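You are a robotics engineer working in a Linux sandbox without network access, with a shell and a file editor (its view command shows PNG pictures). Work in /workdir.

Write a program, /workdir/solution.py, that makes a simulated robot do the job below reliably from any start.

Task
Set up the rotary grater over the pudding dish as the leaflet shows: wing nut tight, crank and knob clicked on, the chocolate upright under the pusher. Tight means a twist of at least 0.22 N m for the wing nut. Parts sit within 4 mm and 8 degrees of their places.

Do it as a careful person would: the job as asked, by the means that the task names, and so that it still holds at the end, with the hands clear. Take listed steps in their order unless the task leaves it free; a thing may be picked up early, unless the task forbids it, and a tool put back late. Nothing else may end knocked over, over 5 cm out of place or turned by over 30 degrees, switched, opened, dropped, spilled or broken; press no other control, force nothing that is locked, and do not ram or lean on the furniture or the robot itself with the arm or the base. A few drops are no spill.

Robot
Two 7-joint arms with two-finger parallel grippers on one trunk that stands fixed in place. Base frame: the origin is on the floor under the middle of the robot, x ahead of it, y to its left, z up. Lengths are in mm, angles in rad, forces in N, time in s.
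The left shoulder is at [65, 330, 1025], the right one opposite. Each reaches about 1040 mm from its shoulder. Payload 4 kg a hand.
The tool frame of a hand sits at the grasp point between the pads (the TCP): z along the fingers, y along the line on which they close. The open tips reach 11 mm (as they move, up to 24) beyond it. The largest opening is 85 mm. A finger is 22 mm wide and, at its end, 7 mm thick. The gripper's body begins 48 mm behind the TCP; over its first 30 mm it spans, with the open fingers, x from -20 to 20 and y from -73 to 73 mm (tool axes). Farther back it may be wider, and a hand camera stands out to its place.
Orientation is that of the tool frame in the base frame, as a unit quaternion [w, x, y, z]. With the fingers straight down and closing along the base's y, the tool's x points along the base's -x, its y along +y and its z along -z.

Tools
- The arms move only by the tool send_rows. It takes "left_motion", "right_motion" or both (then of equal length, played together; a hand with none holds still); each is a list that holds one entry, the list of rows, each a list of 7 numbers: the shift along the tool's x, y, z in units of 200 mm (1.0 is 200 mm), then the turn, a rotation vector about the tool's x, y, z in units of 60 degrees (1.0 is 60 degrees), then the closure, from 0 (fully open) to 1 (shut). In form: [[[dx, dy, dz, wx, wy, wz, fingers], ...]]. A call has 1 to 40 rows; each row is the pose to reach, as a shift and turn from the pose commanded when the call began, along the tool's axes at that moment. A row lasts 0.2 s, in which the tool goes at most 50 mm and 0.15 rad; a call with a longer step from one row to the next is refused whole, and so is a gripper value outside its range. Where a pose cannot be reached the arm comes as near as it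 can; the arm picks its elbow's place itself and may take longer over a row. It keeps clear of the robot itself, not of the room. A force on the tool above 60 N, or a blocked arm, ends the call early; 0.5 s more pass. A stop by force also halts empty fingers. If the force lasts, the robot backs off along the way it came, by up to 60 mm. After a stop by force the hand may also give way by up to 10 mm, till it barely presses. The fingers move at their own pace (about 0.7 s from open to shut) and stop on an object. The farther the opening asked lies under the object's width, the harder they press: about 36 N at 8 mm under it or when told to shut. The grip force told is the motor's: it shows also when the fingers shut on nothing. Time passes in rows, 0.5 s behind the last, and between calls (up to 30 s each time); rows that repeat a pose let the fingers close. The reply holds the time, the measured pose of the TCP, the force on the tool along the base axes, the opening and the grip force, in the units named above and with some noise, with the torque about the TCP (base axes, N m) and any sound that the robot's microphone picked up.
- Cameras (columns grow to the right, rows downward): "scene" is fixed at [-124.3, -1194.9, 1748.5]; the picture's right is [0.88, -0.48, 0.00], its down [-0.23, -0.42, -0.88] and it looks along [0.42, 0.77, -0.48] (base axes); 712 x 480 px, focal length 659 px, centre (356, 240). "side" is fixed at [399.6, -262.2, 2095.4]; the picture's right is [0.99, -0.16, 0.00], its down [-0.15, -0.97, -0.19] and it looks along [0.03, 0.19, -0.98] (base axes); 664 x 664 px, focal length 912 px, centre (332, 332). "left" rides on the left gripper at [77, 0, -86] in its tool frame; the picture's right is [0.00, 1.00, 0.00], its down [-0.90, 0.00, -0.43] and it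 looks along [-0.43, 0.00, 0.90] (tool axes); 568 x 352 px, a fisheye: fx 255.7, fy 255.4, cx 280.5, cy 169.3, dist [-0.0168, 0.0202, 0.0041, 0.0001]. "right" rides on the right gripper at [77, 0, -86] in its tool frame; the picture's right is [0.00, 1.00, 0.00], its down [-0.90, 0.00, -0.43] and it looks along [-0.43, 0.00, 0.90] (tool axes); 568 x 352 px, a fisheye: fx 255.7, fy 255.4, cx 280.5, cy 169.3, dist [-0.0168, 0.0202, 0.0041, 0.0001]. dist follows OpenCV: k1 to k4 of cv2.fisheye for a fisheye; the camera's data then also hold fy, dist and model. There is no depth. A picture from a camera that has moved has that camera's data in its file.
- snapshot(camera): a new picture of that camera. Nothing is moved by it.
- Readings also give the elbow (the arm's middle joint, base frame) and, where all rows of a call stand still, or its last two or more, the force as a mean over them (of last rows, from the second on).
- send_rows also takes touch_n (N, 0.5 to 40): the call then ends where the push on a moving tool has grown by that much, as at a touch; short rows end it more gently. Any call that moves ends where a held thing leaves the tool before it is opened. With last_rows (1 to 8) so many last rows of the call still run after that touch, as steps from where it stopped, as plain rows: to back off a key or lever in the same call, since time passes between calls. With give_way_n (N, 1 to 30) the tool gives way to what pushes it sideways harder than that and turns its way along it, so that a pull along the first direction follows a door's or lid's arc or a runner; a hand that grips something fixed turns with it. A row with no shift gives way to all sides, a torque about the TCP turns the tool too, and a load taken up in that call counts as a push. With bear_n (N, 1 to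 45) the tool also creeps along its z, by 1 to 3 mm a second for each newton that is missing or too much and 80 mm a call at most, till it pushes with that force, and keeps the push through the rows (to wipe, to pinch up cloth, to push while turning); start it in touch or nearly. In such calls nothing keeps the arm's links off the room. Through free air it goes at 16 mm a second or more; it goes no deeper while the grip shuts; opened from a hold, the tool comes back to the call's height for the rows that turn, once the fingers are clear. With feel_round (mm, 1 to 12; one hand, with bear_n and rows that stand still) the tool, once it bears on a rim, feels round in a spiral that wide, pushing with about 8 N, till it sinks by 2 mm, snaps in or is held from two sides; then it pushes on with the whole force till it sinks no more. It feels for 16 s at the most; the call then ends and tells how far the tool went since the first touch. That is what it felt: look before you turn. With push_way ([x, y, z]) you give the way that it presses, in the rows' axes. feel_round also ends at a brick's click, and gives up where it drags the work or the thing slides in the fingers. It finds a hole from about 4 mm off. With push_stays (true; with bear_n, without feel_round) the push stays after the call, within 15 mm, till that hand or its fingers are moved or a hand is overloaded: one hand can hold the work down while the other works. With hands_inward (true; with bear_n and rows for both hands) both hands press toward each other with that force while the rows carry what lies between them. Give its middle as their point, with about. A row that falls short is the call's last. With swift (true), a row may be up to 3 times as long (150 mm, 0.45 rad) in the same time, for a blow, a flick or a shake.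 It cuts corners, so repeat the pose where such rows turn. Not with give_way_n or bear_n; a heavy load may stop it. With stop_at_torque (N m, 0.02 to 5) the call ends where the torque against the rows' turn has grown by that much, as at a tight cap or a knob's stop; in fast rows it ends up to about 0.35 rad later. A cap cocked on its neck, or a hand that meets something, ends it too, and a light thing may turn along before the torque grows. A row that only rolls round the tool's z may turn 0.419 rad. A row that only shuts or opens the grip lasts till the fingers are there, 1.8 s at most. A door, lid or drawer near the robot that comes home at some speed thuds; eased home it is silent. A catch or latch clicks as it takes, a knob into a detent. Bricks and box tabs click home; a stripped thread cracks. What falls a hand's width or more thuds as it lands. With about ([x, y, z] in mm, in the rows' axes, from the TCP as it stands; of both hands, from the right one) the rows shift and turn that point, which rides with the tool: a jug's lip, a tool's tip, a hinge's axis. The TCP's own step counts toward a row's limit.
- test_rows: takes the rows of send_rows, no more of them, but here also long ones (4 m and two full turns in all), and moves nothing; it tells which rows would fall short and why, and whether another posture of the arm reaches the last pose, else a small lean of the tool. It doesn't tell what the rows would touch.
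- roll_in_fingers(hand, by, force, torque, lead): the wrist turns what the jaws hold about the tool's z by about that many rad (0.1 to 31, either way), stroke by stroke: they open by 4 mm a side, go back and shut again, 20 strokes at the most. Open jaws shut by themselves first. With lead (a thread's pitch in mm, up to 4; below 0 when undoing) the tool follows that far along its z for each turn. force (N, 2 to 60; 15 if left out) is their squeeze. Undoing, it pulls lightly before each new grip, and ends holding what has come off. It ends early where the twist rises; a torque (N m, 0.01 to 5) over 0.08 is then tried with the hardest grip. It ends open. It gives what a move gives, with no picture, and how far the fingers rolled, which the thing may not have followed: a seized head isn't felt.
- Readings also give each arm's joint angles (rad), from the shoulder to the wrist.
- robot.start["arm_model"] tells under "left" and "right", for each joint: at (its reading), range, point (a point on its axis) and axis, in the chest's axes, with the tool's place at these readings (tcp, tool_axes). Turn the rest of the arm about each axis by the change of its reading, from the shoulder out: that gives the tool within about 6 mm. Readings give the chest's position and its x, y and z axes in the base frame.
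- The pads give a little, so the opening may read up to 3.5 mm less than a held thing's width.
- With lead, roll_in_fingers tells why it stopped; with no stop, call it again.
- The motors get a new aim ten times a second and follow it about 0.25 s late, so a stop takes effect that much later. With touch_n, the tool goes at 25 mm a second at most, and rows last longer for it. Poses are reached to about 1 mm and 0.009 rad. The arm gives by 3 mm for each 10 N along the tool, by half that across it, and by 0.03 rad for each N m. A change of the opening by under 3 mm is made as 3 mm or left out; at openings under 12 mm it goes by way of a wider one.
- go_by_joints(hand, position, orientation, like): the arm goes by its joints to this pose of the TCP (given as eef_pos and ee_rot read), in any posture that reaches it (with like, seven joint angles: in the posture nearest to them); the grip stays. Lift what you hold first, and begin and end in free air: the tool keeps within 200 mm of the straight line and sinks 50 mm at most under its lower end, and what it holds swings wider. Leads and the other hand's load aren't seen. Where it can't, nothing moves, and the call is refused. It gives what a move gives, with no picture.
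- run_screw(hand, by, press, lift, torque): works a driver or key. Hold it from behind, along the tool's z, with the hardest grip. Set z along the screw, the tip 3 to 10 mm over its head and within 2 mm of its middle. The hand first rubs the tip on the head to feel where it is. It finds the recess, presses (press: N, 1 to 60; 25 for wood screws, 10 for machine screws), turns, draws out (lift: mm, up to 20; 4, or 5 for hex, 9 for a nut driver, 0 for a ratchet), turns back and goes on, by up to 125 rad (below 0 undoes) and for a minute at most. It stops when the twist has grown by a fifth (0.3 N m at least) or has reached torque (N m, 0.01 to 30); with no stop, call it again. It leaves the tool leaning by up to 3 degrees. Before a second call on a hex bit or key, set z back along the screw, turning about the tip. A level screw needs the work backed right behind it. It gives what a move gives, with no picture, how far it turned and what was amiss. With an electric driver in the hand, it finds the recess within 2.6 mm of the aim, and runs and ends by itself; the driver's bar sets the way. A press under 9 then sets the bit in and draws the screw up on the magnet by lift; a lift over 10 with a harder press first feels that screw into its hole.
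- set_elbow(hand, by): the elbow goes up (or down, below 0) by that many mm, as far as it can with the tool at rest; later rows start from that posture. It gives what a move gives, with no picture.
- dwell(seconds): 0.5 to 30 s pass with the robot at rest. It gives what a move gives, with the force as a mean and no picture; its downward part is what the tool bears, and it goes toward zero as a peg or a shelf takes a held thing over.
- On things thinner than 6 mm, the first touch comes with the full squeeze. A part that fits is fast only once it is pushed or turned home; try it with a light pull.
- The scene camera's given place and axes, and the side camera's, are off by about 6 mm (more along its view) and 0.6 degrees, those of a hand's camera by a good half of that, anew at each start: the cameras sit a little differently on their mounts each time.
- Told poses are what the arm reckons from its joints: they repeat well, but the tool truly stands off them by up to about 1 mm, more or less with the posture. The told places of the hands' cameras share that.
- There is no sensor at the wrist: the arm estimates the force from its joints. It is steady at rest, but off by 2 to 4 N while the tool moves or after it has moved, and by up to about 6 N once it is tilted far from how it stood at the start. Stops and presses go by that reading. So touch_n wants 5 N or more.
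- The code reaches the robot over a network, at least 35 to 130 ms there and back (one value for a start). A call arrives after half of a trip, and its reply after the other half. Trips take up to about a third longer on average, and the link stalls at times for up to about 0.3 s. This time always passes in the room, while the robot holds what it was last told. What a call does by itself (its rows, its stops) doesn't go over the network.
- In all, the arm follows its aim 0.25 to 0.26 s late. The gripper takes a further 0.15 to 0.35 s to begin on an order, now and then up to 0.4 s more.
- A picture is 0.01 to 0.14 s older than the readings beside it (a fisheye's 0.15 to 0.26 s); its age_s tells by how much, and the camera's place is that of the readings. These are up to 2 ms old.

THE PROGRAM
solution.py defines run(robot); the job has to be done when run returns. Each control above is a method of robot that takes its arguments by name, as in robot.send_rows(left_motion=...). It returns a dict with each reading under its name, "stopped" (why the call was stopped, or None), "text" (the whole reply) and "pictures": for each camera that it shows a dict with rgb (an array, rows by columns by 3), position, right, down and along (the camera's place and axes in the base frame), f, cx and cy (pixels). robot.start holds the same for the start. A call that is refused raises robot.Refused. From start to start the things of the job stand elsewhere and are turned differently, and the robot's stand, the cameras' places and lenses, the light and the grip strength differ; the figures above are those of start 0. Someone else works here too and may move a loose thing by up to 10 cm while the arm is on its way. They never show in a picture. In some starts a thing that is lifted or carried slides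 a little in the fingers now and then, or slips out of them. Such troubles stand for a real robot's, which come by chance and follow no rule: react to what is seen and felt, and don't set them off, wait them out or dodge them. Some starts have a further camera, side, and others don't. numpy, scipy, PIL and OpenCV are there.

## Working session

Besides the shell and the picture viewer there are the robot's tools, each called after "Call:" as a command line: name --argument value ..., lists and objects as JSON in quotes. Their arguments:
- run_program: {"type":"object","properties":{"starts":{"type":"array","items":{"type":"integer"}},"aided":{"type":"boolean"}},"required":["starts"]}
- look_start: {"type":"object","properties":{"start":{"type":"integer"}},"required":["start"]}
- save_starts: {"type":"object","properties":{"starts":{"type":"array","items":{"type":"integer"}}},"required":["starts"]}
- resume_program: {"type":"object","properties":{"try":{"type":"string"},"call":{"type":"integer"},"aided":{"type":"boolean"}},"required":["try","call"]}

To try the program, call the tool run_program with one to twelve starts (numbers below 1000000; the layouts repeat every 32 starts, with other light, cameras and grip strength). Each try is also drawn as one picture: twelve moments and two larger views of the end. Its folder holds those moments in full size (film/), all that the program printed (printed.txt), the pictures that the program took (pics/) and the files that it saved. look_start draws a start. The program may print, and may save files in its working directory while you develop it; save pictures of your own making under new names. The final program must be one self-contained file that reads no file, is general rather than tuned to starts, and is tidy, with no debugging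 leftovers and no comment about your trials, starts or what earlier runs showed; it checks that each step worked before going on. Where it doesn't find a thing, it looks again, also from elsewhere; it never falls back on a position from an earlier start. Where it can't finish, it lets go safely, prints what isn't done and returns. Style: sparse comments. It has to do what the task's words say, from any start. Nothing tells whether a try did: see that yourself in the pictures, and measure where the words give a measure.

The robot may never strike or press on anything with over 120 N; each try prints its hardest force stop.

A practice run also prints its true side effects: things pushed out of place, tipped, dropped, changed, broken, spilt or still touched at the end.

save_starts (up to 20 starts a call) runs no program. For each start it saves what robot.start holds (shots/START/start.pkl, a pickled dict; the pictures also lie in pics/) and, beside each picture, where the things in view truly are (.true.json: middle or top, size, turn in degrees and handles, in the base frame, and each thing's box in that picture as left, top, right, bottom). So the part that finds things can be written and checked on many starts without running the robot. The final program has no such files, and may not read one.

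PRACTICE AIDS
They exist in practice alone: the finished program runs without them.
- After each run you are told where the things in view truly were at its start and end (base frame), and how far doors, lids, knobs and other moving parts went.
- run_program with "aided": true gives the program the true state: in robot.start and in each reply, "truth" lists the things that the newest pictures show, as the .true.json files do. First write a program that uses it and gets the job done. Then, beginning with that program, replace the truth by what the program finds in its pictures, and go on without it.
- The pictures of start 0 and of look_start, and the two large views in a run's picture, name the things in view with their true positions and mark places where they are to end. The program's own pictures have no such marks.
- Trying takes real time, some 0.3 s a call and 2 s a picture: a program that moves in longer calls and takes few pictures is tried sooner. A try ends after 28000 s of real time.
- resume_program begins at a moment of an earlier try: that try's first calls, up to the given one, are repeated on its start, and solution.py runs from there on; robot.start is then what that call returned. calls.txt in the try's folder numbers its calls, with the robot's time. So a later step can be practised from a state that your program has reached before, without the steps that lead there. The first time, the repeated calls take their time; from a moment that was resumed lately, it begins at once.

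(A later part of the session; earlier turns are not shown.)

```bash
cd /workdir && cat src/m_job.py
```

```text
# ---------------------------------------------------------------- the job

SWING = 58
TIGHT = 0.42


class Wrench:
    """An arm at work on the wing nut; its swing round the stud is in degrees, and falls as the nut goes on."""

    def __init__(self, arm, base, tilt):
        self.arm, self.base, self.tilt, self.stud = arm, base, tilt, base @ STUD
        self.idle, self.narrowest, self.upset = self.twist(), np.inf, False

    @property
    def swing(self):
        return heading((inv(self.base) @ self.arm.T)[:3, 2]) - 90

    @property
    def pried(self):
        """Do the wings force the pads off the hub? That takes over twice the twist that is asked for."""
        return self.narrowest + 1.1 < self.arm.opening < 27

    def twist(self):
        """The torque on the hand about the stud, in N m."""
        lever = (self.arm.T - self.stud)[:3, 3] / 1000
        return (self.arm.moment + np.cross(lever, self.arm.force))[2]

    def at(self, swing):
        return wrench(self.base, swing, self.tilt)

    def swings(self, to, step):
        return np.linspace(self.swing, to, int(abs(to - self.swing) / step) + 2)[1:].tolist()

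    def way(self, to):
        return [self.at(swing) for swing in self.swings(to, 8) + [to] * 2]

    def grip(self, swing):
        self.arm.check(self.arm.follow(self.way(swing)))
        self.arm.open_to(0, self.at(swing))
        self.narrowest, self.upset = self.arm.opening, self.arm.opening < 12

    def drive(self, to, piece):
        """Turn the nut, `piece` degrees at a time, until it resists; true if it ends early."""
        for goal in self.swings(to, piece):
            turns = [turn(EZ, swing - self.swing) for swing in self.swings(goal, 8) + [goal] * 3]
            reply = self.arm.follow([self.stud @ R @ inv(self.stud) @ self.arm.T for R in turns], stop_at_torque=0.9)
            self.narrowest = min(self.narrowest, self.arm.opening)
            self.upset = self.narrowest < 12 or "out of reach" in reply["text"]
            if reply["stopped"] or self.upset or self.pried or self.twist() - self.idle > TIGHT + 0.12:
                return True
        return False

    def lag(self, expected):
        """By how many degrees the gripped wings trail the pads."""
        if self.arm.opening > 31:
            return np.clip(expected + 4, 60, 85)
        return 11 if self.arm.opening < 18 else np.degrees(np.arcsin(self.arm.opening / 34.2)) - 6

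    def release(self):
        """Open the fingers; gives the twist that this lets off, which is free of the reading's own bias."""
        loaded = self.twist()
        self.arm.open_to(46)
        self.idle = self.twist()
        return loaded - self.idle

    def holds_again(self, end):
        """Take the nut once more and turn it the last bit to this swing; true if it resists again."""
        end = max(end, -SWING - 2)
        self.grip(min(end + 10, SWING))
        self.drive(end, 12)
        blocked = self.pried or bool(self.arm.cell.reply["stopped"])
        return (self.release() > TIGHT - 0.08 or blocked) and not self.upset


class Job(Strategy):
    def __init__(self, robot):
        super().__init__(robot)
        self.tight, self.screwed, self.landings, self.unseen = False, 0, 0, set()

    def aim(self, plan, own_turn):
        """Look at the held part and its seat; gives the seat, with the part's own turn in it."""
        arm, name = plan.arm, plan.name
        view = arm.look()
        self.locate_in_hand(view, arm)
        self.locate_assembly(view, plan.goal.pose[:3, 3] + 0.4 * plan.goal.out)
        if name == "knob":
            self.locate_crank(view)
        self.watch(view)
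        seat = seat_of(name, self.at, self.loose) @ own_turn
        if name == "knob":
            seat[:3, :3] = (self.at["housing"] @ SEATS["crank"].pose @ own_turn)[:3, :3]
        far, turned = gap(seat @ inv(arm.held), plan.goal.pose @ inv(plan.held))
        if (far > 8 or turned > 10) and not any(Planner(self, name, self.at).places(arm.held, plan.width, [plan.goal._replace(pose=seat)])):
            raise Trouble(f"the {name} has shifted in the fingers")
        return seat

    def insert(self, arm, seat, aside):
        """Slide the held part along its axis into its seat, or else back out. It is aimed `aside` mm farther from
        the camera, the way in which a picture tells least."""
        name, way, lead, slack = arm.holds, -seat[:3, 2], SEATS[arm.holds].lead, SEATS[arm.holds].slack
        sight = seat[:3, 3] - lead * way - (arm.T @ EYE)[:3, 3]
        T = moved(seat @ inv(arm.held), aside * unit(sight - (sight @ way) * way))

        def short():
            if arm.opening < arm.width - 5:
                raise Trouble(f"the {name} has slipped out of the fingers")
            return (T[:3, 3] - arm.T[:3, 3]) @ way

        arm.go(moved(T, (4 - lead) * way), step=5, rest=2, touch_n=10)
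        arm.move(moved(T, (0 if name == "chocolate" else 4) * way), step=1.5, touch_n=7)
        if short() > slack - 0.5 and name != "knob":
            arm.slide(-2 * way)
            arm.follow([arm.T] * 3, bear_n=8, feel_round=4, push_way=(way @ arm.T[:3, :3]).tolist())
        if short() < slack:
            return True
        arm.go(moved(arm.T, (short() - lead) * way), step=5)
        return False

    def back_drum(self, plan):
        other, found = self.other(plan.arm), self.backing_pose(plan, self.at)
        if found is None:
            raise Trouble("the other hand can't get behind the drum")
        (T, posture), out = found, self.at["drum"][:3, 2]
        other.open_to(36)
        self.travel(other, moved(T, 10 * out + 60 * EZ), posture)
        other.go(moved(T, 10 * out), step=8, touch_n=12)
        other.move(moved(T, -4 * out), step=1, touch_n=5)
        other.slide(0.8 * out)

    def click_on(self, arm, way):
        """Press with both hands toward each other until the part snaps on; if no snap is heard, try it with a pull."""
        name, ways = arm.holds, {arm: way, self.other(arm): -way}
        idle = {hand: hand.force for hand in ways}

        def push(hand):
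            return (idle[hand] - hand.force) @ ways[hand]

        def press(steps):
            self.call("send_rows", **{hand.side + "_motion": hand.rows([moved(hand.T, d * ways[hand])] * 3) for hand, d in steps.items()})

        for force in np.arange(7, 48 if name == "crank" else 32, 4):
            if not self.snapped:
                press({hand: np.clip(0.4 * (force - push(hand)), -2, 4) for hand in ways})
        for _ in range(4):
            if max(map(push, ways)) > 3:
                press({hand: -0.35 * max(push(hand) + 1, 0) for hand in ways})
        if self.snapped:
            return True
        T = arm.T
        arm.move(moved(T, -SEATS[name].lead * way), step=1, touch_n=6)
        if arm.opening < arm.width - 5:
            raise Trouble(f"the {name} has slipped out of the fingers")
        return gap(T, arm.T)[0] < 6

    def seat(self, plan):
        arm, name, other = plan.arm, plan.name, self.other(plan.arm)
        own_turn = inv(seat_of(name, self.at, self.loose)) @ plan.goal.pose
        self.fetch(plan)
        if name in CLICKED:
            self.back_drum(plan)
        for aside in (0, 1.5, -1.5, 0):
            seat, self.snapped = self.aim(plan, own_turn), False
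            done = self.insert(arm, seat, aside) and (name not in CLICKED or self.click_on(arm, -seat[:3, 2]))
            if done:
                break
        if name in CLICKED:
            other.move(moved(other.T, 10 * self.at["drum"][:3, 2]), step=5)
            self.withdraw(other)
        if not done:
            self.set_aside(name)
            raise Trouble(f"the {name} doesn't go in")
        if name == "knob":
            self.at["crank"] = self.at["housing"] @ SEATS["crank"].pose
            plumb = self.at["crank"] @ SEATS["knob"].pose
            arm.slide(plumb[:3, 3] - seat[:3, 3], step=2, touch_n=10)
            seat = plumb
        self.loose.discard(name)
        arm.holds, self.at[name] = None, moved(seat, -27.3 * EZ) if name == "chocolate" else seat
        self.let_go(arm)
        self.confirm(name, [arm.look()])
        if name == "chocolate":
            self.check_landing(arm)

    def check_landing(self, arm):
        """The chocolate falls the last bit and may bounce aside or askew; then it comes out again, after the hopper."""
        arm.open_to(85)
        views = self.look_at(arm, apply(self.at["chocolate"], 30 * EZ), heading(arm.T[:3, 0]), 90, 160)
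        if views and self.landings < 3:
            x, y, twist = self.locate_chocolate(views + [arm.look() for _ in range(4)])
            if np.hypot(x, 0.65 * y) > 2.9 or abs(twist) > 5.3:
                self.landings += 1
                self.loose |= {"hopper", "chocolate"}

    def sits(self, name, views):
        """Do the pictures show the part in its seat?"""
        T = self.at[name]
        if name == "chocolate":  # in the dark chute it shows no edges
            return right_colour(views, name, T, self.at) and self.sits("hopper", views)
        match = polish(views, name, refit(views, name, T, self.at, SEATED, WIDE[1:]), self.at, SEATED)
        return match.share > (0.4 if right_colour(views, name, T, self.at) else 0.55) and apart(name, match.pose, T)[0] < 5

    def confirm(self, name, views):
        """Make sure that the part is in its seat; it counts as loose again if it shows elsewhere."""
        T = self.at[name]
        if self.sits(name, views) or any(self.sits(name, self.look_closely(centre(name, T), *side)) for side in THREE_SIDES):
            return
        self.loose.add(name)
        self.missing.add(name)
        self.find_missing()
        if name not in self.missing:
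            raise Trouble(f"the {name} isn't in its place")
        self.loose.discard(name)
        self.put(name, T)
        self.unseen.add(name)

    def nut_postures(self):
        """The arm and lean that turn the wing nut most easily, and the posture to begin in."""
        base, points, best = self.at["base"], cloud({k: T for k, T in self.at.items() if k not in ("nut", "washer", "base")}), (np.inf,)
        for arm, tilt in product(self.arms, (45, 50, 40)):
            poses = [wrench(base, 0, tilt) @ shift(z=-45)] + [wrench(base, swing, tilt) for swing in (0, 30, SWING, 30, 0, -30, -SWING)]
            space = self.space(arm, points, hand_balls(46), alone=True)
            Q, cost = space.thread([space.postures(T, 14) for T in poses], arm.q)
            free = min(hand_clearance(T, 46, points) for T in poses)
            if free > 3 and Q:
                strokes = [wrench(base, SWING * np.sin(a), tilt) for a in np.arange(0, 11, np.pi / 10)]
                cost += 20 / free + abs(tilt - 45) / 2 + max(60 - space.elbow_room(Q[0], strokes), 0) / 2
                best = min(best, (cost + 12 * self.setbacks["dish", arm], arm, tilt, Q[0]), key=lambda option: option[0])
        if len(best) == 1:
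            raise Lost("there is no room to turn the wing nut")
        return best[1:]

    def tighten(self):
        """Turn the wing nut stroke by stroke, taking it now by its hub, now by its wing tips."""
        arm, tilt, posture = self.nut_postures()
        self.busy = arm
        self.park(self.other(arm))
        arm.open_to(46)
        self.travel(arm, wrench(self.at["base"], 0, tilt) @ shift(z=-45), posture)
        view = arm.look()
        self.locate_assembly(view, self.at["nut"][:3, 3])
        self.locate_wings(view)
        hand, careful, on_tips = Wrench(arm, self.at["base"], tilt), False, 0
        wings = heading((inv(hand.base) @ self.at["nut"])[:3, 0]) - 90
        arm.go(hand.at(0), step=5, touch_n=12)
        for _ in range(50):
            wings, careful = (wings + SWING - 18) % 180 - SWING + 18, careful or self.screwed > 5.2 * 360
            start = min(wings, SWING)
            if self.space(arm).elbow_room(arm.q, hand.way(start) + [hand.at(s) for s in np.linspace(start, -SWING, 12)]) < 0:
                self.setbacks["dish", arm] += 1
                break
            hand.grip(start)
            if hand.upset:
                hand.release()
                break
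            on_tips = on_tips + 1 if careful and arm.opening > 25 else 0
            if on_tips:  # under load the wing tips slide on the pads
                stopped = hand.drive(start - 24, 6.5)
            else:
                stopped = hand.drive(-SWING, 12.5 if careful else 180)
            lag, pried, strain = hand.lag(wings - start), hand.pried, hand.release()
            self.screwed += max(wings - hand.swing - lag, 0)
            wings = hand.swing + lag
            self.at["nut"] = hand.stud @ shift(z=max(20.6 - self.screwed / 360, 14.5)) @ turn(EZ, wings + 90)
            careful = careful or (stopped or strain > TIGHT) and self.screwed > 4 * 360
            if careful and not hand.upset:
                self.tight = pried or strain > TIGHT and hand.holds_again(hand.swing - 5) or on_tips > 2 and hand.holds_again(-SWING - 2)
            if self.tight or hand.upset:
                break
        arm.follow(hand.way(np.clip(hand.swing, -40, 40)))
        arm.go(arm.T @ shift(z=-25), step=8)
        self.withdraw(arm)
        if hand.narrowest < 12 and self.screwed < 180:
            view = arm.look()
            self.locate_assembly(view, self.at["nut"][:3, 3])
            self.confirm("nut", [view])
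        if not self.tight:
            raise Trouble("the wing nut isn't tight yet") if self.screwed < 15 * 360 else Lost("the wing nut's thread doesn't take")

    def turn_base(self):
        """Slide the base round by its post until its stud is on the robot's side; first clear the room for that."""
        base, others = self.at["base"], {k: T for k, T in self.at.items() if k != "base"}
        points, offsets = cloud(others), plane(np.arange(-24, 25, 4), np.arange(-24, 25, 4), 0).reshape(-1, 3)
        spots = base[:3, 3] + offsets
        room = np.minimum(cKDTree(points * (1, 1, 0)).query(spots * (1, 1, 0))[0], room_gap(self.walls, spots))
        best = (np.minimum(room, 118) - 0.15 * np.linalg.norm(offsets, axis=1)).argmax()
        if room[best] < 110:
            name = min(self.loose, key=lambda k: np.linalg.norm((apply(others[k], CLOUD[k]) - spots[best])[:, :2], axis=1).min())
            return self.set_aside(name, disc(spots[best], 120))

        def way(base, by):
            return [pose(spots[best]) @ turn(EZ, a) @ pose(R=base[:3, :3]) for a in np.linspace(0, by, int(abs(by) / 6) + 2)]

        options, short_way = [(np.inf,)], wrap(-90 - heading(base[:3, 0]))
        for arm, S, tilt, by in product(self.arms, spins(4), (0, 20, -20), (short_way, short_way - 360 * np.sign(short_way))):
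            grip = POST @ S @ pinch(across(0, 16), tilt, 22, 12)
            poses = [moved(base @ grip, 70 * EZ), base @ grip] + [T @ grip for T in way(base, by)[::-4][::-1]]
            if abs(by) < 200 and min(hand_clearance(T, 40, points) for T in poses) > 8:
                space = self.space(arm, points, hand_balls(40), alone=True)
                Q, cost = space.thread([space.postures(T, 14) for T in poses], arm.q)
                cost += max(60 - space.elbow_room(Q[0], poses), 0) / 2 if Q else 0
                options.append((cost + abs(tilt) / 5 + 12 * self.setbacks["housing", arm], arm, grip, by, Q))
        if min(option[0] for option in options) == np.inf:
            raise Lost("the base can't be turned")
        _, arm, grip, by, Q = min(options, key=lambda option: option[0])
        self.busy = arm
        self.park(self.other(arm))
        arm.open_to(40)
        self.travel(arm, moved(base @ grip, 70 * EZ), Q[0])
        view = arm.look()
        self.locate_assembly(view, (base @ POST)[:3, 3])
        self.watch(view)
        if self.missing:
            raise Trouble("something has been moved")
        base = self.at["base"]
        arm.go(base @ grip, step=5, touch_n=10)
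        self.missing.add("base")
        arm.open_to(0)
        if abs(arm.opening - 22) > 4:
            raise Trouble("the fingers have missed the post")
        arm.go(moved(arm.T, 12 * EZ), step=3, rest=2)
        arm.check(arm.follow([moved(T @ grip, 4 * EZ) for T in way(base, by)[:1] * 3 + way(base, by) + way(base, by)[-1:]]))
        self.put("base", way(base, by)[-1])
        arm.move(moved(arm.T, -12 * EZ), step=3, rest=2)
        arm.open_to(40)
        arm.go(moved(arm.T, 70 * EZ), step=10)
        self.locate_assembly(arm.look(), (self.at["base"] @ POST)[:3, 3])

    def recover(self):
        """After a mishap: give up what has slipped out, and get the empty hands clear."""
        for arm in self.arms:
            if arm.holds and arm.opening < arm.width - 5:
                self.missing.add(arm.holds)
                arm.holds = None
            if not arm.holds:
                if arm.closure > 0.99:
                    arm.open_to(min(85, arm.opening + PLAY))
                self.withdraw(arm)

    def fell_into_seat(self, name):
        before, seat = self.at[name], seat_of(name, self.at, self.loose)
        if name in (*CLICKED, "chocolate") or np.linalg.norm((centre(name, before) - centre(name, seat))[:2]) > 45:
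            return False
        views, self.at[name] = self.look_closely(centre(name, seat)), seat
        if views and name == "nut":
            self.locate_wings(views[0])
        if self.sits(name, views):
            return True
        self.at[name] = before
        return False

    def find_again(self, name):
        if name in self.missing and name in self.at and "base" not in self.missing and self.fell_into_seat(name):
            self.loose.discard(name)
            return self.missing.discard(name)
        self.find_missing()
        if self.missing:
            raise Lost(f"can't find the {' and the '.join(sorted(self.missing))}")

    def step(self):
        """Do the next thing; false when nothing is left."""
        name = next((name for name in SEATS if name in self.loose), None)
        held = next((arm.holds for arm in self.arms if arm.holds), None)
        if not self.oriented:
            self.get_bearings()
        elif held and (held != name or "base" in self.missing):
            self.set_aside(held)
        elif self.missing and not held:
            self.find_again(name)
        elif name == "housing" and not held and abs(wrap(heading(self.at["base"][:3, 0]) + 90)) > 35:
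            self.turn_base()
        elif "chocolate" in self.loose and not held and self.aloft("chocolate"):
            self.loose.add("hopper")
            self.set_aside("hopper" if self.aloft("hopper") else "chocolate")
        elif "nut" not in self.loose and not self.tight:
            self.tighten()
        elif name:
            plan, mounts = self.next_move(name)
            self.seat(plan) if mounts else self.set_down(plan)
        else:
            return self.inspect()
        return True

    def inspect(self):
        """A last look at the whole; true if something has come loose."""
        views = self.look_closely(centre("hopper", self.at["hopper"]), 0, 65)
        for name in ("dish", "crank", "knob", "hopper", "pusher"):
            self.unseen.discard(name)
            self.confirm(name, views)
        return bool(self.loose)

    def do(self):
        troubles, troubled = Counter(), False
        while True:
            try:
                if troubled:
                    self.recover()
                troubled, self.busy = False, None
                if not self.step():
                    return
            except (Trouble, self.robot.Refused) as trouble:
                print("trying again:", trouble)
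                name, troubled = next((name for name in SEATS if name in self.loose), None), True
                troubles[name] += 1
                self.setbacks[name, self.busy] += troubles[name] > 1 or "arm" in str(trouble)
                if troubles[name] > 9:
                    raise Lost("too many things went wrong")

    def finish(self):
        """Put down what is still held, take the hands clear, and tell what isn't done."""
        for arm in self.arms if self.room else ():
            with suppress(Trouble, self.robot.Refused):
                if arm.holds:
                    self.lower(arm)
                self.recover()
                self.park(arm)
        undone = [f"the {name} isn't mounted" for name in SEATS if name in self.loose]
        undone += [f"the {name} can't be seen in its place" for name in sorted(self.unseen - self.loose)]
        undone += ["the wing nut isn't tight"] * (not self.tight)
        print("not done: " + "; ".join(undone) if undone else "the grater is set up")


def run(robot):
    job = Job(robot)
    try:
        job.do()
    except Lost as reason:
        print("giving up:", reason)
    finally:
        job.finish()
```

```bash
cd /workdir && cat src/j_watch.py; cat src/c_parts.py
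```

```text
# ---------------------------------------------------------------- keeping track of the things

SURVEY = ((60, 100, -60), (200, 110, -45), (200, 270, 0), (190, 420, 45), (50, 420, 90), (50, 270, 30))
LEFT_SURVEY = ((60, 400, 30), (170, 440, -45), (110, 250, 0))
LARGE, SMALL = ("base", "housing", "drum", "dish", "hopper", "crank", "pusher"), ("chocolate", "knob", "washer", "nut")
NEAR_ALIKE = {"knob": shift(z=35) @ DOWN, "hopper": turn(EZ, 90), "pusher": turn(EZ, 90)}
IN_FINGERS, SLIPPED = vec(0.7, 0.3, 0.7, 0.5, 1.5, 0.5), vec(1.5, 0.4, 1.5, 1, 3, 1)
SEATED = vec(1.5, 1.5, 1.5, 3, 3, 3)
THREE_SIDES = ((0, 80), (60, 50), (-60, 50))


class Watch(Cell):
    def __init__(self, robot):
        super().__init__(robot)
        self.missing, self.ruled_out = set(LARGE + SMALL), defaultdict(list)
        self.oriented = False

    def assembly(self):
        return {name: T for name, T in self.at.items() if name not in self.loose and name != "rest"}

    def aloft(self, name):
        return centre(name, self.at[name])[2] > COUNTER + 100

    def known(self):
        gone = self.missing | (set(self.assembly()) if "base" in self.missing else set())
        return {name: T for name, T in self.at.items() if name not in gone}

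    def put(self, name, T):
        """Note a thing's new pose; what is mounted on the base goes with it."""
        if name == "base" and name in self.at:
            change = T @ inv(self.at[name])
            self.at.update({part: change @ A for part, A in self.assembly().items()})
        self.at[name] = T
        self.missing.discard(name)

    def note_rest(self):
        """The drum's rest is under the drum, if that lies so high."""
        T = self.at["drum"]
        if abs(centre("drum", T)[2] - COUNTER - 29) < 1:
            self.at["rest"] = shift(*apply(T, (0, 0, 51))[:2], COUNTER) @ turn(EZ, heading(T[:3, 2]))

    def calibrate(self, arm, views):
        for attempt in range(4):
            mount = camera_mount([view.pic for view in views]) if views else None
            if mount is not None:
                return self.remount(arm, views, mount)
            views += self.survey(arm, [(120, 400 - 90 * attempt, 40 * attempt)])
        raise Trouble(f"the {arm.side} camera doesn't show its fingers")

    def remount(self, arm, views, mount):
        arm.mount = mount
        for view in views:
            view.mount = mount

    def get_bearings(self):
        """Find the counter, tune the hands' cameras and find the parts."""
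        self.corner = find_hob([arm.view(self.reply) for arm in self.arms])
        if self.corner is None:
            self.corner = find_hob([View(self.robot.snapshot(camera="scene")["pictures"]["scene"], screen=np.zeros((0, 3, 3)))])
        if self.corner is None:
            raise Trouble("the counter isn't in sight")
        self.room, seen = kitchen(self.corner), {}
        for arm, stops in ((self.left, LEFT_SURVEY), (self.right, SURVEY)):
            seen[arm] = self.survey(arm, stops)
            self.calibrate(arm, seen[arm])
        views = seen[self.left] + seen[self.right]
        self.recognise(views, LARGE)
        for arm in (self.right, self.left, self.right) if self.at else ():
            self.remount(arm, seen[arm], camera_lean(seen[arm], self.at))
            for name, T in self.at.items():
                self.at[name] = refit(views, name, T, self.at).pose
        finds, self.oriented = self.recognise(views, LARGE) | self.recognise(views, SMALL), True
        for name in finds:
            if finds[name] < 0.62:
                self.check_find(name)

    def recognise(self, views, names, any_way=False):
        """Search the pictures for those of these things that are missing; gives how well each find matches."""
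        names, finds = [name for name in names if name in self.missing], {}
        if not names or not views:
            return finds
        masked = {name: T for name, T in self.known().items() if name != "base" or not any_way}
        scan = Scan(views, self.corner + (-60, -46), self.corner + (316, 540), masked)
        for name in names:
            ways = [(k, 0) for k in range(len(rests(name)) if any_way or name == "knob" else 1)]
            ways += [(k, PLATE) for k, _ in ways if any_way and name != "base"]
            match = max((search(scan, views, name, self.known(), way, self.ruled_out[name], 6) for way in ways), key=share)
            if match.share > 0.5:
                self.put(name, self.right_way_round(views, match.pose) if name == "base" else match.pose)
                finds[name] = match.share
                if name == "drum" and "rest" not in self.at:
                    self.note_rest()
        return finds

    def right_way_round(self, views, T):
        """The base's plate looks the same from both ends; what stands on it tells them apart."""
        mounted = [MESH[name].at(inv(self.at["base"]) @ A) for name, A in self.assembly().items() if name != "base"]
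        fittings, hiding = sum(mounted, base_fittings()), screens(views, "base", T, self.known())
        T = max((T @ S for S in spins(2)), key=lambda A: fit(views, fittings, A, ON_COUNTER / 5, None, hiding, FINE).share)
        return refit(views, "base", T, self.known()).pose

    def check_find(self, name):
        views = self.look_closely(centre(name, self.at[name]))
        if views and not self.locate(views[0], name):
            self.ruled_out[name].append(self.at[name])

    def examine(self, name):
        """See from three sides whether a part is where it was found, and how it lies."""
        self.missing.add(name)
        spot = centre(name, self.at[name])
        views = [view for side in THREE_SIDES for view in self.look_closely(spot, *side)]
        match = how_it_lies(views, name, spot, self.known()) if views else Match(self.at[name], 1, 0)
        if match.share < 0.5 or room_gap(self.walls, centre(name, match.pose)) < 0:
            return self.ruled_out[name].append(self.at[name])
        self.put(name, match.pose)
        if name == "drum":
            self.note_rest()

    def find_missing(self):
        """Look for the missing things round where they were, then all over the counter."""
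        spots = [centre(name, self.at[name])[:2] - self.corner for name in self.missing & set(self.at)]
        near = [(*np.clip(p + (0, 45 * np.sign(yaw)), 0, (260, 480)), yaw) for p in spots for yaw in (-70, 0, 70)]
        arm = self.left if near and self.parked(self.right) else self.right
        rounds = [(arm, near), (self.other(arm), near), (self.right, SURVEY), (self.left, [(x, y, -yaw) for x, y, yaw in SURVEY])]
        views = []
        for arm, stops in rounds:
            if self.missing and stops:
                views = self.survey(arm, stops) + views[:6]
                for _ in range(2):
                    for name in self.recognise(views, LARGE + SMALL, any_way=True):
                        self.check_find(name) if name == "base" else self.examine(name)
        self.ruled_out.clear()

    def locate(self, view, name):
        """Take a loose part's pose anew from a close picture; false if it isn't there."""
        T = self.at[name]
        match = polish([view], name, refit([view], name, T, self.at, reaches=WIDE), self.at)
        if name in NEAR_ALIKE and (name != "knob" or abs(T[2, 2]) < 0.5):
            rival = resting(name, match.pose @ NEAR_ALIKE[name], top_under(name, T))
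            match = max(match, polish([view], name, refit([view], name, rival, self.at), self.at), key=share)
        if match.share < (0.5 if right_colour([view], name, match.pose, self.at) else 0.75):
            self.missing.add(name)
            return False
        self.put(name, match.pose)
        return True

    def locate_assembly(self, view, focus):
        """Take the pose of the base and all on it anew, going most by what is near the focus."""
        base = self.at["base"]
        parts = {name: inv(base) @ T for name, T in self.assembly().items()}
        firm = scene({name: T for name, T in parts.items() if name not in ("crank", "knob", "chocolate", "pusher")})
        hiding = [[view.screen] + [apply(T, MESH[name].tris) for name, T in self.at.items() if name not in parts or name == "crank"]]
        level = shift(*base[:2, 3], COUNTER) @ turn(EZ, heading(base[:3, 0]))

        def near(T):
            return fit([view], firm, T, vec(4, 4, 0.15, 0.03, 0.03, 1.5), pose(focus), hiding, WIDE, 60)

        match = near(level)
        if match.share < 0.48:
            pushed = max((near(moved(level, vec(*d, 0))) for d in np.r_[circle(8, 6), circle(16, 10)]), key=share)
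            match = near(pushed.pose) if pushed.share > max(match.share + 0.15, 0.5) else match
        if match.share > 0.4:
            self.put("base", match.pose)
        elif match.share < 0.22 and match.length > 25:
            self.missing.add("base")
            raise Trouble("the base isn't where it was")

    def locate_in_hand(self, view, arm):
        """Take the held part's pose in the fingers anew; it may have slid down or turned between the pads."""
        name, T = arm.holds, arm.T
        mesh, hiding = MESH[name], screens([view], name, T @ arm.held, self.at)
        pads = T @ shift(z=tip_reach(arm.opening) - 8)
        match = fit([view], mesh, T @ arm.held, IN_FINGERS, pads, hiding, FINE)
        if match.share < 0.68:
            down = unit(-T[2, :3] * vec(1, 0, 1) + 0.01 * EZ)
            slides = [d * down for d in (0, 4, 8, 12, 17)] + [-4 * down, 4 * np.cross(EY, down), -4 * np.cross(EY, down)]
            best = 0.1
            for slide, turned, twisted in product(slides, (0, -8, 8, -18, 18), (0, -8, 8) if name == "knob" else (0,)):
                start = pads @ nudge(np.r_[slide, twisted, turned, 0]) @ inv(pads) @ T @ arm.held
                slipped = fit([view], mesh, start, SLIPPED, pads, hiding, WIDE[2:])
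                far, swung = gap(inv(pads) @ slipped.pose @ inv(T @ arm.held) @ pads, np.eye(4))
                gain = slipped.share - match.share - min(0.015 * far + 0.01 * swung, 0.2)
                if gain > best and slipped.share > 0.5:
                    best, found = gain, slipped
            if best > 0.1:
                # depth shows only in the part's size, so a small change of it counts for nothing
                sight = unit(centre(name, self.at[name]) - view.T[:3, 3])
                deeper, doubt = (centre(name, found.pose) - centre(name, self.at[name])) @ sight, 45 / RADIUS[name]
                match = found._replace(pose=moved(found.pose, -np.clip(deeper, -doubt, doubt) * sight))
        if match.share > 0.4:
            arm.held, self.at[name] = inv(T) @ match.pose, match.pose
        return match.share

    def locate_crank(self, view):
        """Take the crank's swing anew, from where its bare pin stands out; if the knob hides that, from its edges."""
        plumb, eye = self.at["housing"] @ SEATS["crank"].pose, view.T[:3, 3]
        before = screens([view], "crank", self.at["crank"], self.at)
        hiding = np.concatenate(before[0] + [lathe((12.4, 0), (12.4, 19)).at(plumb).tris])

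        def contrast(T):
            axis = apply(T, [(PIN, 0, z) for z in range(9, 29)])
            P = axis[:, None] + np.arange(-6.25, 6.3, 0.5)[:, None] * unit(np.cross(T[:3, 2], axis[0] - eye))
            uv = view.project(P)
            seen = view.shows(uv).all(1) & ~hidden(P[:, 0], hiding, eye) & ~hidden(P[:, -1], hiding, eye)
            colour = (view.sample(view.channels, uv) * vec(0.3, 1, 1))[seen].sum(0) / (seen.sum() + 2)
            left, right = (np.linalg.norm(side.mean(0) - colour[5:-5].mean(0)) for side in (colour[:5], colour[-5:]))
            return np.sqrt(left * right)

        T = max((plumb @ turn(EZ, swung) for swung in np.arange(-30, 30.1, 0.25)), key=contrast)
        if contrast(T) < 25:
            match = max((fit([view], MESH["crank"], plumb @ turn(EZ, swung), vec(0.3, 0.3, 0.3, 0.1, 0.1, 4), plumb, before, FINE)
                         for swung in range(-24, 25, 6)), key=share)
            T = match.pose if match.share > 0.4 else self.at["crank"]
        self.at["crank"] = T

    def locate_chocolate(self, views):
        """Take the chocolate's place anew and give its offsets and its twist; in the dark chute only its hue shows it."""
        hopper = refit(views[:1], "hopper", self.at["hopper"], self.at, SEATED, WIDE[1:]).pose
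        top = moved(self.at["housing"], (hopper - self.at["hopper"])[:3, 3] * (1, 1, 0)) @ SEATS["pusher"].pose
        P, twists = plane(np.arange(-20, 20.1, 0.5), np.arange(-20, 20.1, 0.5), 0), np.arange(-16, 17)
        near, far = np.sort(np.abs(P[..., :2]), -1).transpose(2, 0, 1)
        square = ((11.2 - far) * np.exp(-0.5 * ((11.2 - far) / 1.5) ** 2) * (near < 10)).astype(np.float32)
        middle, scores = far < 6, []
        for twist in twists:
            spots = apply(top @ turn(EZ, twist), P)
            light, red, yellow = np.mean([view.sample(view.channels, view.project(spots)) for view in views], 0).transpose(2, 0, 1)
            hue = (red - 0.6 * yellow) / np.maximum(light, np.median(light[middle]) + 1e-3)
            scores.append(cv2.filter2D(np.clip(hue - np.median(hue[middle]), -0.5, 0.15).astype(np.float32), -1, square)[middle])
        best = np.max(scores, 1)
        x, y, _ = apply(turn(EZ, twists[best.argmax()]), P[middle][scores[best.argmax()].argmax()])
        y = np.clip(y, -3, 3)
        self.at["chocolate"] = top @ shift(x, y, -30)
        return x, y, np.average(twists, weights=np.maximum(best - 0.85 * best.max(), 1e-9))

    def locate_wings(self, view):
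        """Take the wing nut's turn anew, if the picture clearly shows another."""
        T, play = self.at["nut"], vec(0.4, 0.4, 1, 0.5, 0.5, 6)
        matches = [refit([view], "nut", T @ turn(EZ, turned), self.at, play) for turned in range(0, 180, 12)]
        if max(matches, key=share).share > max(matches[0].share + 0.15, 0.5):
            self.at["nut"] = max(matches, key=share).pose

    def watch(self, view):
        """Notice if a thing in the picture has been moved."""
        for name in self.loose - self.missing - {arm.holds for arm in self.arms} | {"base"}:
            T = self.at[name]
            if np.linalg.norm(centre(name, T) - view.T[:3, 3]) < 330 and not self.aloft(name):
                match = refit([view], name, T, self.at, reaches=WIDE)
                if match.length > 1.5 * RADIUS[name] + 10 and match.share < 0.2:
                    self.missing.add(name)


# ---------------------------------------------------------------- the parts (mm; each goes into its place along its -z)

COUNTER = 900
PLATE = 18
PIN = 52.2
POST, STUD, RECESS = shift(29.7, 16, PLATE), shift(29.7, -42.2, PLATE), shift(-37.2, 15.3, PLATE)
AXLE = shift(z=89.5) @ turn(EY, 90)
DOWN = turn(EY, 180)


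def base_fittings():
    stud = lathe((2.9, -1), (2.9, 22.6), (2, 24.6), n=12)
    return box(22, 22, -1, 35).at(POST) + stud.at(STUD) + rim(24.8, 0, 32).at(RECESS)


def housing_mesh():
    barrel = lathe((25.4, 27), (25.4, -28.1), (28.2, -28.1), (28.2, 33.1), (6.1, 33.1), (6.1, 27), n=32).at(AXLE)
    outer, inner = rect(40.4, 35.2), rect(33.7, 29)
    neck = loft((outer, 108), (outer, 129.7), (inner, 129.7), (inner, 113))
    tab = box(27.3, 60.3, 0, 6.5).at(shift(y=-41.8)) + rim(3.7, 6.5, 12).at(shift(y=-58.2))
    return box(32.4, 32.2, 0, 63.5) + barrel + neck + tab


def nut_mesh():
    outline = np.array([[7.4, 4], [15, 6], [17, 8], [17, 16.7], [15, 18.7], [11, 18.7], [9, 16.7], [7.4, 11.3]])
    wing = loft((outline, -1.7), (outline, 1.7)).at(turn(EX, 90))
    return lathe((3.1, 0), (8, 0), (8, 11.3), (3.1, 11.3), (3.1, 0), n=16) + wing + wing.at(turn(EZ, 180))


def crank_mesh():
    hub = lathe((12.4, 0), (12.4, 17.3), (11, 19.8))
    return hub + box(60, 15.7, 0, 6.9, 6).at(shift(30)) + lathe((4, 6), (4, 30), n=12).at(shift(PIN))


def hopper_mesh():
    outer, skirt, inner = rect(47.1, 42.1), rect(42.8, 37.8), rect(33.7, 28.5)
    return loft((inner, 10), (skirt, 10), (skirt, 0), (outer, 0), (outer, 40.3), (inner, 40.3), (inner, 10))


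MESH = {
    "base": box(180, 124, 1.8, PLATE, 14) + base_fittings(),
    "housing": housing_mesh(),
    "washer": lathe((3.45, 0), (10.8, 0), (10.8, 7.8), (3.45, 7.8), (3.45, 0)),
    "nut": nut_mesh(),
    "dish": lathe((23.2, 0), (24.3, 9.9), (28.55, 21.7), (28.65, 36.6), (26.7, 36.6), (26.7, 30.4), n=32),
    "drum": lathe((4.55, 0), (4.55, 22.8), (20, 22.8), (22.7, 25.6), (22.7, 78.3), (26.2, 78.3), (26.2, 96), (18.7, 96), (18.7, 50), n=32),
    "rest": box(48, 48, 0, 13),
    "crank": crank_mesh(),
    "knob": lathe((4.6, 12), (4.6, 0), (10.5, 0), (10.5, 22.5), (12.25, 29.4), (10.75, 34.7)),
    "hopper": hopper_mesh(),
    "chocolate": box(22.4, 22.4, 0, 30),
    "pusher": box(31.1, 26.2, 0, 36) + lathe((7, 35), (7, 42.6), (12.6, 42.6), (12.7, 53), (9.2, 56)),
}


def surface_points(mesh, spacing=4):
    points = []
    for a, b, c in mesh.tris:
        n = int(max(np.linalg.norm(b - a), np.linalg.norm(c - a)) / spacing * 1.5) + 1
        i, j = np.triu_indices(n + 1)
        points.append(a + np.outer(i, b - a) / n + np.outer(n - j, c - a) / n)
    points = np.concatenate(points)
    return points[np.unique(np.round(points / spacing), axis=0, return_index=True)[1]]


CLOUD = {name: surface_points(mesh) for name, mesh in MESH.items()}
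CENTRE = {name: P.mean(0) * ((1, 1, 1) if name in ("housing", "crank") else EZ) for name, P in CLOUD.items()}
CENTRE["washer"], CENTRE["chocolate"] = 3.9 * EZ, 15 * EZ
RADIUS = {name: np.linalg.norm(P - CENTRE[name], axis=1).max() for name, P in CLOUD.items()}


def spins(n):
    return [turn(EZ, 360 * k / n) for k in range(n)]


SPINS = {name: spins(n) for name, n in dict(housing=1, washer=24, nut=2, dish=24, drum=24, crank=1, knob=24,
                                            hopper=2, chocolate=4, pusher=2).items()}
ALIKE = SPINS | {name: SPINS[name] + [T @ shift(z=height) @ DOWN for T in SPINS[name]]
                 for name, height in (("washer", 7.8), ("chocolate", 30))}


@cache
def rests(name):
    """The poses in which a part can lie on a flat top, with its centre above the origin; the usual one first."""
    hull = ConvexHull(MESH[name].tris.reshape(-1, 3))
    a, b, c = hull.points[hull.simplices.T]
    faces = hull.equations[np.argsort(-np.linalg.norm(np.cross(b - a, c - a), axis=1), kind="stable")]
    heights = -(faces[:, :3] @ CENTRE[name] + faces[:, 3])
    feet = CENTRE[name] + heights[:, None] * faces[:, :3]
    stable = (feet @ faces[:, :3].T + faces[:, 3]).max(1) < 0.2
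    found = [(EX, 29)] if name == "drum" else [(-EZ, CENTRE[name][2])]
    for down, height in zip(faces[stable, :3], heights[stable]) if name in ALIKE else ():
        if all(angle(down, S[:3, :3] @ d) > 14 or abs(height - h) > 2.5 for d, h in found for S in ALIKE[name]):
            found.append((down, height))
    return [shift(z=h) @ pose(R=Rotation.align_vectors([-EZ], [d])[0].as_matrix()) @ pose(-CENTRE[name]) for d, h in found]


def cloud(at):
    return np.concatenate([np.zeros((1, 3))] + [apply(T, CLOUD[name]) for name, T in at.items()])


def scene(at):
    meshes = [MESH[name].at(T) for name, T in at.items()]
    return sum(meshes[1:], meshes[0])


# ---------------------------------------------------------------- the hand (tool frame)

EYE = shift(76.7, 0, -86) @ turn(EY, -25.5) @ turn(EZ, 90)


def tip_reach(opening):
    return 11 + 0.945 * (np.sqrt(57.1 ** 2 - (opening / 2 - 4.9) ** 2) - 43)


@cache
def hand_boxes(opening):
    """(low corner, high corner) of the boxes that enclose the hand, the fingers first."""
    tip, y = tip_reach(opening), opening / 2
    knuckle, knee = 62 + 0.15 * opening, 62 + 0.3 * opening
    side = [((-11, y, tip - 38), (11, y + 7.5, tip)),
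            ((-16, y, tip - 52), (16, y + 31, tip - 38)),
            ((-20, y / 2, -50), (20, (y + 31 + knuckle) / 2, tip - 52)),
            ((-20, 0, -knee - 8), (20, knuckle, -50))]
    mirrored = [((a[0], -b[1], a[2]), (b[0], -a[1], b[2])) for a, b in side]
    body = [((-20, -40, -100), (20, 40, -48)), ((-39, -25, -310), (39, 25, -100)), ((-25, -39, -310), (25, 39, -100)),
            ((-56, -17, -123), (-30, 17, -81)), ((60, -17, -118), (101, 17, -79)), ((38, -46, -163), (83, 46, -139))]
    return np.array([b for pair in zip(side, mirrored) for b in pair] + body, float)


def hand_screen(opening):
    """Triangles of what the hand hides from its own camera."""
    boxes = hand_boxes(opening)[:9] + np.array([[-1.2], [1.2]])
    return np.concatenate([box(*(b - a)[:2], a[2], b[2]).at(shift(*(a + b)[:2] / 2)).tris for a, b in boxes])


def finger_mesh():
    """The edges of the fully open fingers that the hand's camera shows best."""
    a, b, c, d = vec(11, 49.04, 7.06), vec(11, 44.16, 6.5), vec(11, 41.11, 6.88), vec(-11, 42.82, 10.46)
    e, f, g = vec(-11, 42.75, -29), vec(11, 44.11, -27.09), vec(11, 49.77, -27.17)
    spans = [(a, c, 0.12, 0.88)] * 4 + [(c, d, 0.12, 0.85), (f, g, 0.1, 0.9)] * 2 + [(d, e, 0.1, 0.6), (b, f, 0.05, 0.9), (a, g, 0.03, 0.25)]
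    edges = np.array([[p + s0 * (q - p), p + s1 * (q - p)] for p, q, s0, s1 in spans])
    edges = np.r_[edges, edges * vec(1, -1, 1)]
    return Mesh(np.zeros((0, 3, 3)), edges, np.tile([EX, -EX], (len(edges), 1, 1)))


def hand_clearance(T, opening, points):
    """Distance of the nearest point from the hand at T; the fingers may come 3 mm nearer than the rest."""
    P = apply(inv(T), points)
    P = P[(np.abs(P[:, 0] - 22) < 95) & (np.abs(P[:, 1]) < 100) & (P[:, 2] < 40)].astype(np.float32)
    if not len(P):
        return 15
    boxes = hand_boxes(opening).astype(np.float32)
    out = np.maximum(boxes[:, :1] - P, P - boxes[:, 1:])
    free = np.sqrt((np.maximum(out, 0) ** 2).sum(2).min(1))
    return min(15, np.where(free > 0, free + 3 * (np.arange(len(free)) < 2), -5).min())


@cache
def hand_corners(opening):
    boxes = hand_boxes(opening)
    return np.stack([boxes[:, k, range(3)] for k in np.ndindex(2, 2, 2)], 1)
```

```bash
cd /workdir && cat src/k_handle.py; sed -n 1,110p src/h_plan.py; cat exp_drop.py; cat v/ch.py
```

```text
# ---------------------------------------------------------------- taking, carrying and setting down

HOVER = 55


class Handler(Watch):
    def holder(self, name):
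        return next((arm for arm in self.arms if arm.holds == name), None)

    def take(self, plan):
        arm, name = plan.arm, plan.name
        self.park(self.other(arm))
        arm.open_to(plan.width + PLAY)
        self.travel(arm, plan.poses[0], plan.postures[1])
        arm.go(moved(plan.pick, HOVER * EZ))
        view, before = arm.look(), self.at[name]
        if not self.aloft(name):
            self.locate(view, name)
        self.watch(view)
        if self.missing:
            raise Trouble(f"the {' and the '.join(sorted(self.missing))} can't be seen where expected")
        alike = spins(360) if len(SPINS[name]) > 4 else SPINS[name]
        pick = min((self.at[name] @ S @ inv(before) @ plan.pick for S in alike), key=lambda T: gap(T, plan.pick)[1])
        far, turned = gap(pick, plan.pick)
        if far > 7 or turned > 12:
            raise Trouble(f"the {name} lies otherwise than thought")
        self.missing.add(name)
        arm.go(moved(pick, 35 * EZ), touch_n=12)
        arm.go(pick, step=4, touch_n=10)
        arm.open_to(0)
        if not -4.5 < arm.opening - plan.width < 3:
            raise Trouble(f"the fingers have missed the {name}")
        self.missing.discard(name)
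        arm.holds, arm.held, arm.width = name, inv(arm.T) @ pick @ plan.held, arm.opening
        arm.go(moved(arm.T, 25 * EZ), step=8)

    def fetch(self, plan):
        """Bring the part before its goal."""
        arm = self.busy = plan.arm
        if not arm.holds:
            self.take(plan)
        self.park(self.other(arm))
        for T, q in zip(plan.poses, plan.postures[1:]):
            arm.hop(q, T)

    def let_go(self, arm):
        arm.holds, width = None, arm.opening
        for wider in (3.5, PLAY - 2):
            arm.open_to(min(85, width + wider))
        self.withdraw(arm)

    def lower(self, arm):
        """Straight down until the held part stands, and leave it there."""
        name = arm.holds
        height = apply(self.at[name], CLOUD[name])[:, 2].min() - COUNTER
        if not arm.slide(-max(height - 8, 0) * EZ, step=5, touch_n=8)["stopped"]:
            arm.slide(-(min(height, 8) + 4) * EZ, step=1.5, touch_n=6)
        self.let_go(arm)

    def set_down(self, plan):
        arm, name = plan.arm, plan.name
        turned_over = name != "knob" and abs(plan.goal.pose[2, 2] - self.at[name][2, 2]) > 0.4
        self.fetch(plan)
        self.locate_in_hand(arm.look(), arm)
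        T = moved(plan.goal.pose @ inv(arm.held), plan.goal.out)
        if any(Planner(self, name, self.at).places(arm.held, plan.width, [plan.goal])):
            arm.go(T, step=8, touch_n=12)
        self.lower(arm)
        self.at[name] = resting(name, self.at[name])
        self.examine(name) if turned_over else self.locate(arm.look(), name)

    def free_spots(self, name, keep_clear):
        """Places on the counter, well apart, where the part can stand; the roomiest and handiest first."""
        P = plane(np.arange(0, 260, 15), np.arange(30, 480, 15), 0).reshape(-1, 3) + self.on_counter(0, 0)
        taken = np.r_[cloud({k: T for k, T in self.at.items() if k != name}), np.reshape(keep_clear, (-1, 3))]
        room = cKDTree(taken[:, :2]).query(P[:, :2])[0] - min(RADIUS[name], 65)
        far = np.max([np.linalg.norm((P - arm.chain.shoulder)[:, :2], axis=1) for arm in self.arms], 0)
        worth = np.minimum(room, 40) - 0.03 * np.linalg.norm(P - centre(name, self.at[name]), axis=1) - 0.15 * np.maximum(far - 600, 0)
        spots = []
        for k in np.argsort(-worth):
            if room[k] > 6 and all(np.linalg.norm(P[k] - spot) > 70 for spot in spots):
                spots.append(P[k])
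        return spots[:5]

    def lay_anew(self, name, suits, keep_clear=()):
        """A plan that lays the part elsewhere so that it suits what comes next; `suits` gives the cost of that."""
        planner, seat, options = Planner(self, name, self.at, self.holder(name)), seat_of(name, self.at, self.loose), []
        others = cKDTree(cloud({k: T for k, T in self.at.items() if k != name}))
        for k, rest in list(enumerate(rests(name)))[name == "drum":1 if name == "dish" else None]:
            unusual = 0 if k == 0 and name != "knob" else 60 + centre(name, rest)[2]
            if k and name in ("housing", "crank", "nut") and angle(rest[2, :3], self.at[name][2, :3]) < 10:
                unusual = 20
            for rank, spot in enumerate(self.free_spots(name, keep_clear)):
                for S in spins(8)[:max(1, 8 // len(SPINS[name])) if abs(rest[2, 2]) > 0.99 else 8]:
                    T = pose(spot) @ S @ rest
                    P = apply(T, CLOUD[name][::4])
                    if self.over_counter(P).all() and others.query(P, distance_upper_bound=6)[0].min() > 5:
                        options.append((unusual + 22 * rank + apart(name, T, seat)[1] / 2, T))
        best, weighed = None, 0
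        for _, T in sorted(options, key=lambda option: option[0])[:80]:
            plan = planner.best([Goal(T @ A, 25 * EZ, 0) for A in ALIKE[name]], effort=20)
            if plan and (best is None or plan.cost + 10 < best.cost):
                plan, weighed = plan._replace(cost=plan.cost + suits(self.at | {name: T})), weighed + 1
                if plan.cost < (best.cost if best else np.inf):
                    best = plan
            if best and best.cost < 50 + 4 * weighed:
                break
        return best


# ---------------------------------------------------------------- ways to take a part and bring it to its place

def across(heading, height):
    return shift(z=height) @ turn(EZ, heading + 90) @ DOWN


def endwise(height):
    return shift(z=height) @ turn(EX, 90)


# the tool's pose in the part, the width there, how far the pads may reach beyond, cost
PINCHES = {
    "housing": [(across(90, 122), 35.2, 9, 0), (across(0, 124), 40.4, 5, 10), (across(90, 89.5), 56.4, 15, 20),
                (across(90, 42), 32.2, 15, 20), (across(0, 42), 32.4, 15, 20)],
    "washer": [(across(0, 5.5), 21.6, 4.2, 0)],
    "nut": [(across(90, 6), 16, 4.7, 0), (across(0, 13), 34, 9, 12)],
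    "dish": [(across(0, 29), 57.3, 10, 0)],
    "drum": [(across(0, 90), 52.4, 11, 0)],
    "crank": [(across(90, 11), 24.8, 9.5, 0), (endwise(9.9), 19.8, 8, 10)] + [(across(a, 13.5), 24.8, 5, 5) for a in (0, 30, 60, 120, 150)],
    "knob": [(across(0, 26), 24.5, 8, 0), (endwise(17.5), 34.7, 15, 15)],
    "hopper": [(across(90, 29), 42.1, 12, 0), (across(0, 29), 47.1, 12, 0)],
    "chocolate": [(across(0, 25), 22.4, 5, 0)],
    "pusher": [(across(90, 29), 26.2, 6, 0), (across(0, 29), 31.1, 6, 0)],
}
PLAY = 12

# in the leaflet's order: what a part sits on, its pose there, how far before that it starts its way in,
# and how far short of it the part may stop when it has gone in
Seat = namedtuple("Seat", "parent pose lead slack")
SEATS = {
    "housing": Seat("base", POST, 48, 5),
    "washer": Seat("base", STUD @ shift(z=6.6), 30, 8),
    "nut": Seat("base", STUD @ shift(z=20.6), 18, 2.5),
    "dish": Seat("base", RECESS @ shift(z=-9.5), 27, 4),
    "drum": Seat("housing", AXLE @ shift(z=49.5) @ DOWN, 88, 4),
    "crank": Seat("housing", AXLE @ shift(z=34.5), 28, 7),
    "knob": Seat("crank", shift(PIN, 0, 7.5), 35, 7),
    "hopper": Seat("housing", shift(z=119), 24, 4),
    "chocolate": Seat("housing", shift(z=140), 30, 5),
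    "pusher": Seat("housing", shift(z=142.5), 29, 5),
}
CLICKED = ("crank", "knob")

Goal = namedtuple("Goal", "pose out cost")
Plan = namedtuple("Plan", "cost arm name width held pick goal poses postures")


def pinches(name, T):
    """The pinches for a part at T; a wing nut that has fallen over is taken by its wing tips, just above the top."""
    if name != "nut" or T[2, 2] > 0.9 or abs(T[2, 0]) > 0.5:
        return PINCHES[name]
    x, y, z = apply(T, (0, 0, 12))
    return PINCHES[name] + [(inv(T) @ shift(x, y) @ across(heading(T[:3, 0]), z), 34, z - apply(T, CLOUD[name])[:, 2].min() - 1.3, 12)]


def earlier(name):
    return list(SEATS)[:list(SEATS).index(name)]


def later(name):
    return list(SEATS)[list(SEATS).index(name) + 1:]


def seat_of(name, at, loose):
    parent = SEATS[name].parent
    return (seat_of(parent, at, loose) if parent in loose else at[parent]) @ SEATS[name].pose


def seat_goals(name, at, loose):
    T = seat_of(name, at, loose)
    cost = -30 if name == "chocolate" else 0  # the fingers always come close to the hopper's rim
    ways = [(S, cost) for S in SPINS[name]]
    if name == "nut":  # it bottoms after whole turns, and has to do so where the fingers can bear on its wings' faces
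        ways = [(S @ turn(EZ, a), 8 * (a in (-60, 45))) for S in SPINS[name] for a in range(-60, 46, 15)]
    return [Goal(T @ S, T[:3, 2] * SEATS[name].lead, cost) for S, cost in ways]


def pinch(frame, tilt, width, room):
    """The tool's pose in a part's frame; a tilt above 0 brings the hand's camera over the part."""
    down = vec(-np.sin(np.radians(tilt)), 0, np.cos(np.radians(tilt)))
    tip = tip_reach(width)
    middle, corner = vec(0, 0, tip - 9), vec(-11 * np.clip(tilt / 20, -1, 1), 0, tip)
    reach = 11 * abs(down[0]) + 9 * max(down[2], 0)
    spot = middle
    if abs(tilt) < 80 and reach > room:
        spot = middle + (corner - middle) * min(1, (reach - room) / ((corner - middle) @ down))
    return frame @ turn(EY, tilt) @ pose(-spot)


def lean(T):
    return angle(T[:3, 2], -EZ)


def awkward(T, free):
    """Cost of a tool pose with so much room round the hand: leaning, with the camera low, or in a tight spot."""
    return 0.06 * lean(T) + 8 * max(0, -T[2, 0]) + 60 / max(free - 3, 0.5) - 5


def upward(T):
    return [moved(T, h * EZ) for h in (0, 20, 40, 60)]


def way_in(T, out):
    return [T, T @ shift(z=-30), moved(T, out / 2)] + upward(moved(T, out))[:3]


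class Planner:
    """Plans for one part among the things `at` their poses; `holder` is the arm that has it already."""

VARIANTS = [('x', 0, 10, 0), ('x', 30, 10, 0), ('y', 0, 10, 0), ('x', 0, 5, 0), ('x', 0, 10, 1), ('y', 0, 5, 0), ('x', 30, 5, 0)]
REPEATS = 11
def _do(job):
    job.step() if not job.oriented else None
    plan = job.seat_plan('chocolate'); arm = plan.arm
    job.fetch(plan)
    seat = job.aim(plan, inv(seat_of('chocolate', job.at, job.loose)) @ plan.goal.pose)
    job.insert(arm, seat, 0); arm.holds = None
    H = job.at['housing']; job.at['chocolate'] = H @ shift(z=112.7)
    arm.open_to(40); arm.slide(30 * EZ)
    def true():
        T = {t['name']: t for t in job.reply['truth']}
        c = T['chocolate chunk']; return vec(*c['centre']), c['tilt'], c['yaw']
    job.robot.snapshot(camera=arm.side)
    Tt = job.robot.truth
    def grip(way, tilt, depth):
        opts = []
        for h in ((90, 270) if way == 'y' else (0, 180)):
            T = H @ shift(z=112.7) @ pinch(across(h, 30 - depth / 2), tilt, 22.4, depth / 2)
            Q, c = job.space(arm).postures(moved(T, 30 * EZ), 14)
            if len(Q): opts.append((c.min() + np.linalg.norm(Q - arm.q, axis=1).min(), T))
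        return min(opts, key=lambda o: o[0])[1]
    def goto(T):
        if gap(arm.T, T)[1] > 40: job.travel(arm, T)
        else: arm.go(T)
    centre0 = None
    for rep in range(REPEATS):
        for way, tilt, depth, quick in VARIANTS:
            other = grip('y' if way == 'x' else 'x', 0, 10)
            goto(moved(other, 25 * EZ)); arm.go(other, step=10); arm.open_to(0); arm.open_to(40); arm.slide(25 * EZ)
            T = grip(way, tilt, depth)
            goto(moved(T, 25 * EZ)); arm.go(T, step=10); arm.open_to(0); w = arm.opening
            arm.go(moved(T, (17.3 + depth) * EZ), step=10, rest=2)
            a = true()
            for wider in (10,) if quick else (3.5, 10): arm.open_to(w + wider)
            arm.open_to(40)
            b = true()
            print('D', way, tilt, depth, quick, 'w', w, 'from', a[0], a[1], 'moved', ((b[0] - a[0]) @ H[:3, :3]).round(), 'tilt', b[1], 'yaw', round(wrap(b[2] - a[2], 90)), file=_LOG, flush=True)
Job.do = _do
from dev import *
for d in sorted(glob.glob('runs/03[0-9]_start*')):
    key=f"{int(d[5:8])}:{d.split('start')[1]}"
    if len(sys.argv)>1 and key.split(':')[0] not in sys.argv[1:]: continue
    try: S=load(key)
    except Exception: continue
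    out=[]
    for s,v in S:
        if not s['truth']: continue
        T={t['name']:t for t in s['truth']}
        if 'chocolate chunk' in T and 'grater hopper' in T and 'chocolate' not in s['state']['loose']:
            c,h=T['chocolate chunk'],T['grater hopper']; R=s['state']['at']['housing'][:3,:3]
            p=T.get('grater pusher',{}); dr=T.get('grater drum',{})
            out.append(f"{s['tag'][-12:]} {(vec(*c['centre'])-h['centre'])@R} t{c.get('tilt')} y{wrap(c.get('yaw')-h.get('yaw'),90):.0f} pusher t{p.get('tilt')} z{p.get('centre',[0]*3)[2]} drum {dr.get('tilt')} {dr.get('yaw')} {dr.get('size')}")
    if out: print(key,out[0],'\n     ',out[-1])
print(c,dr,h)
```

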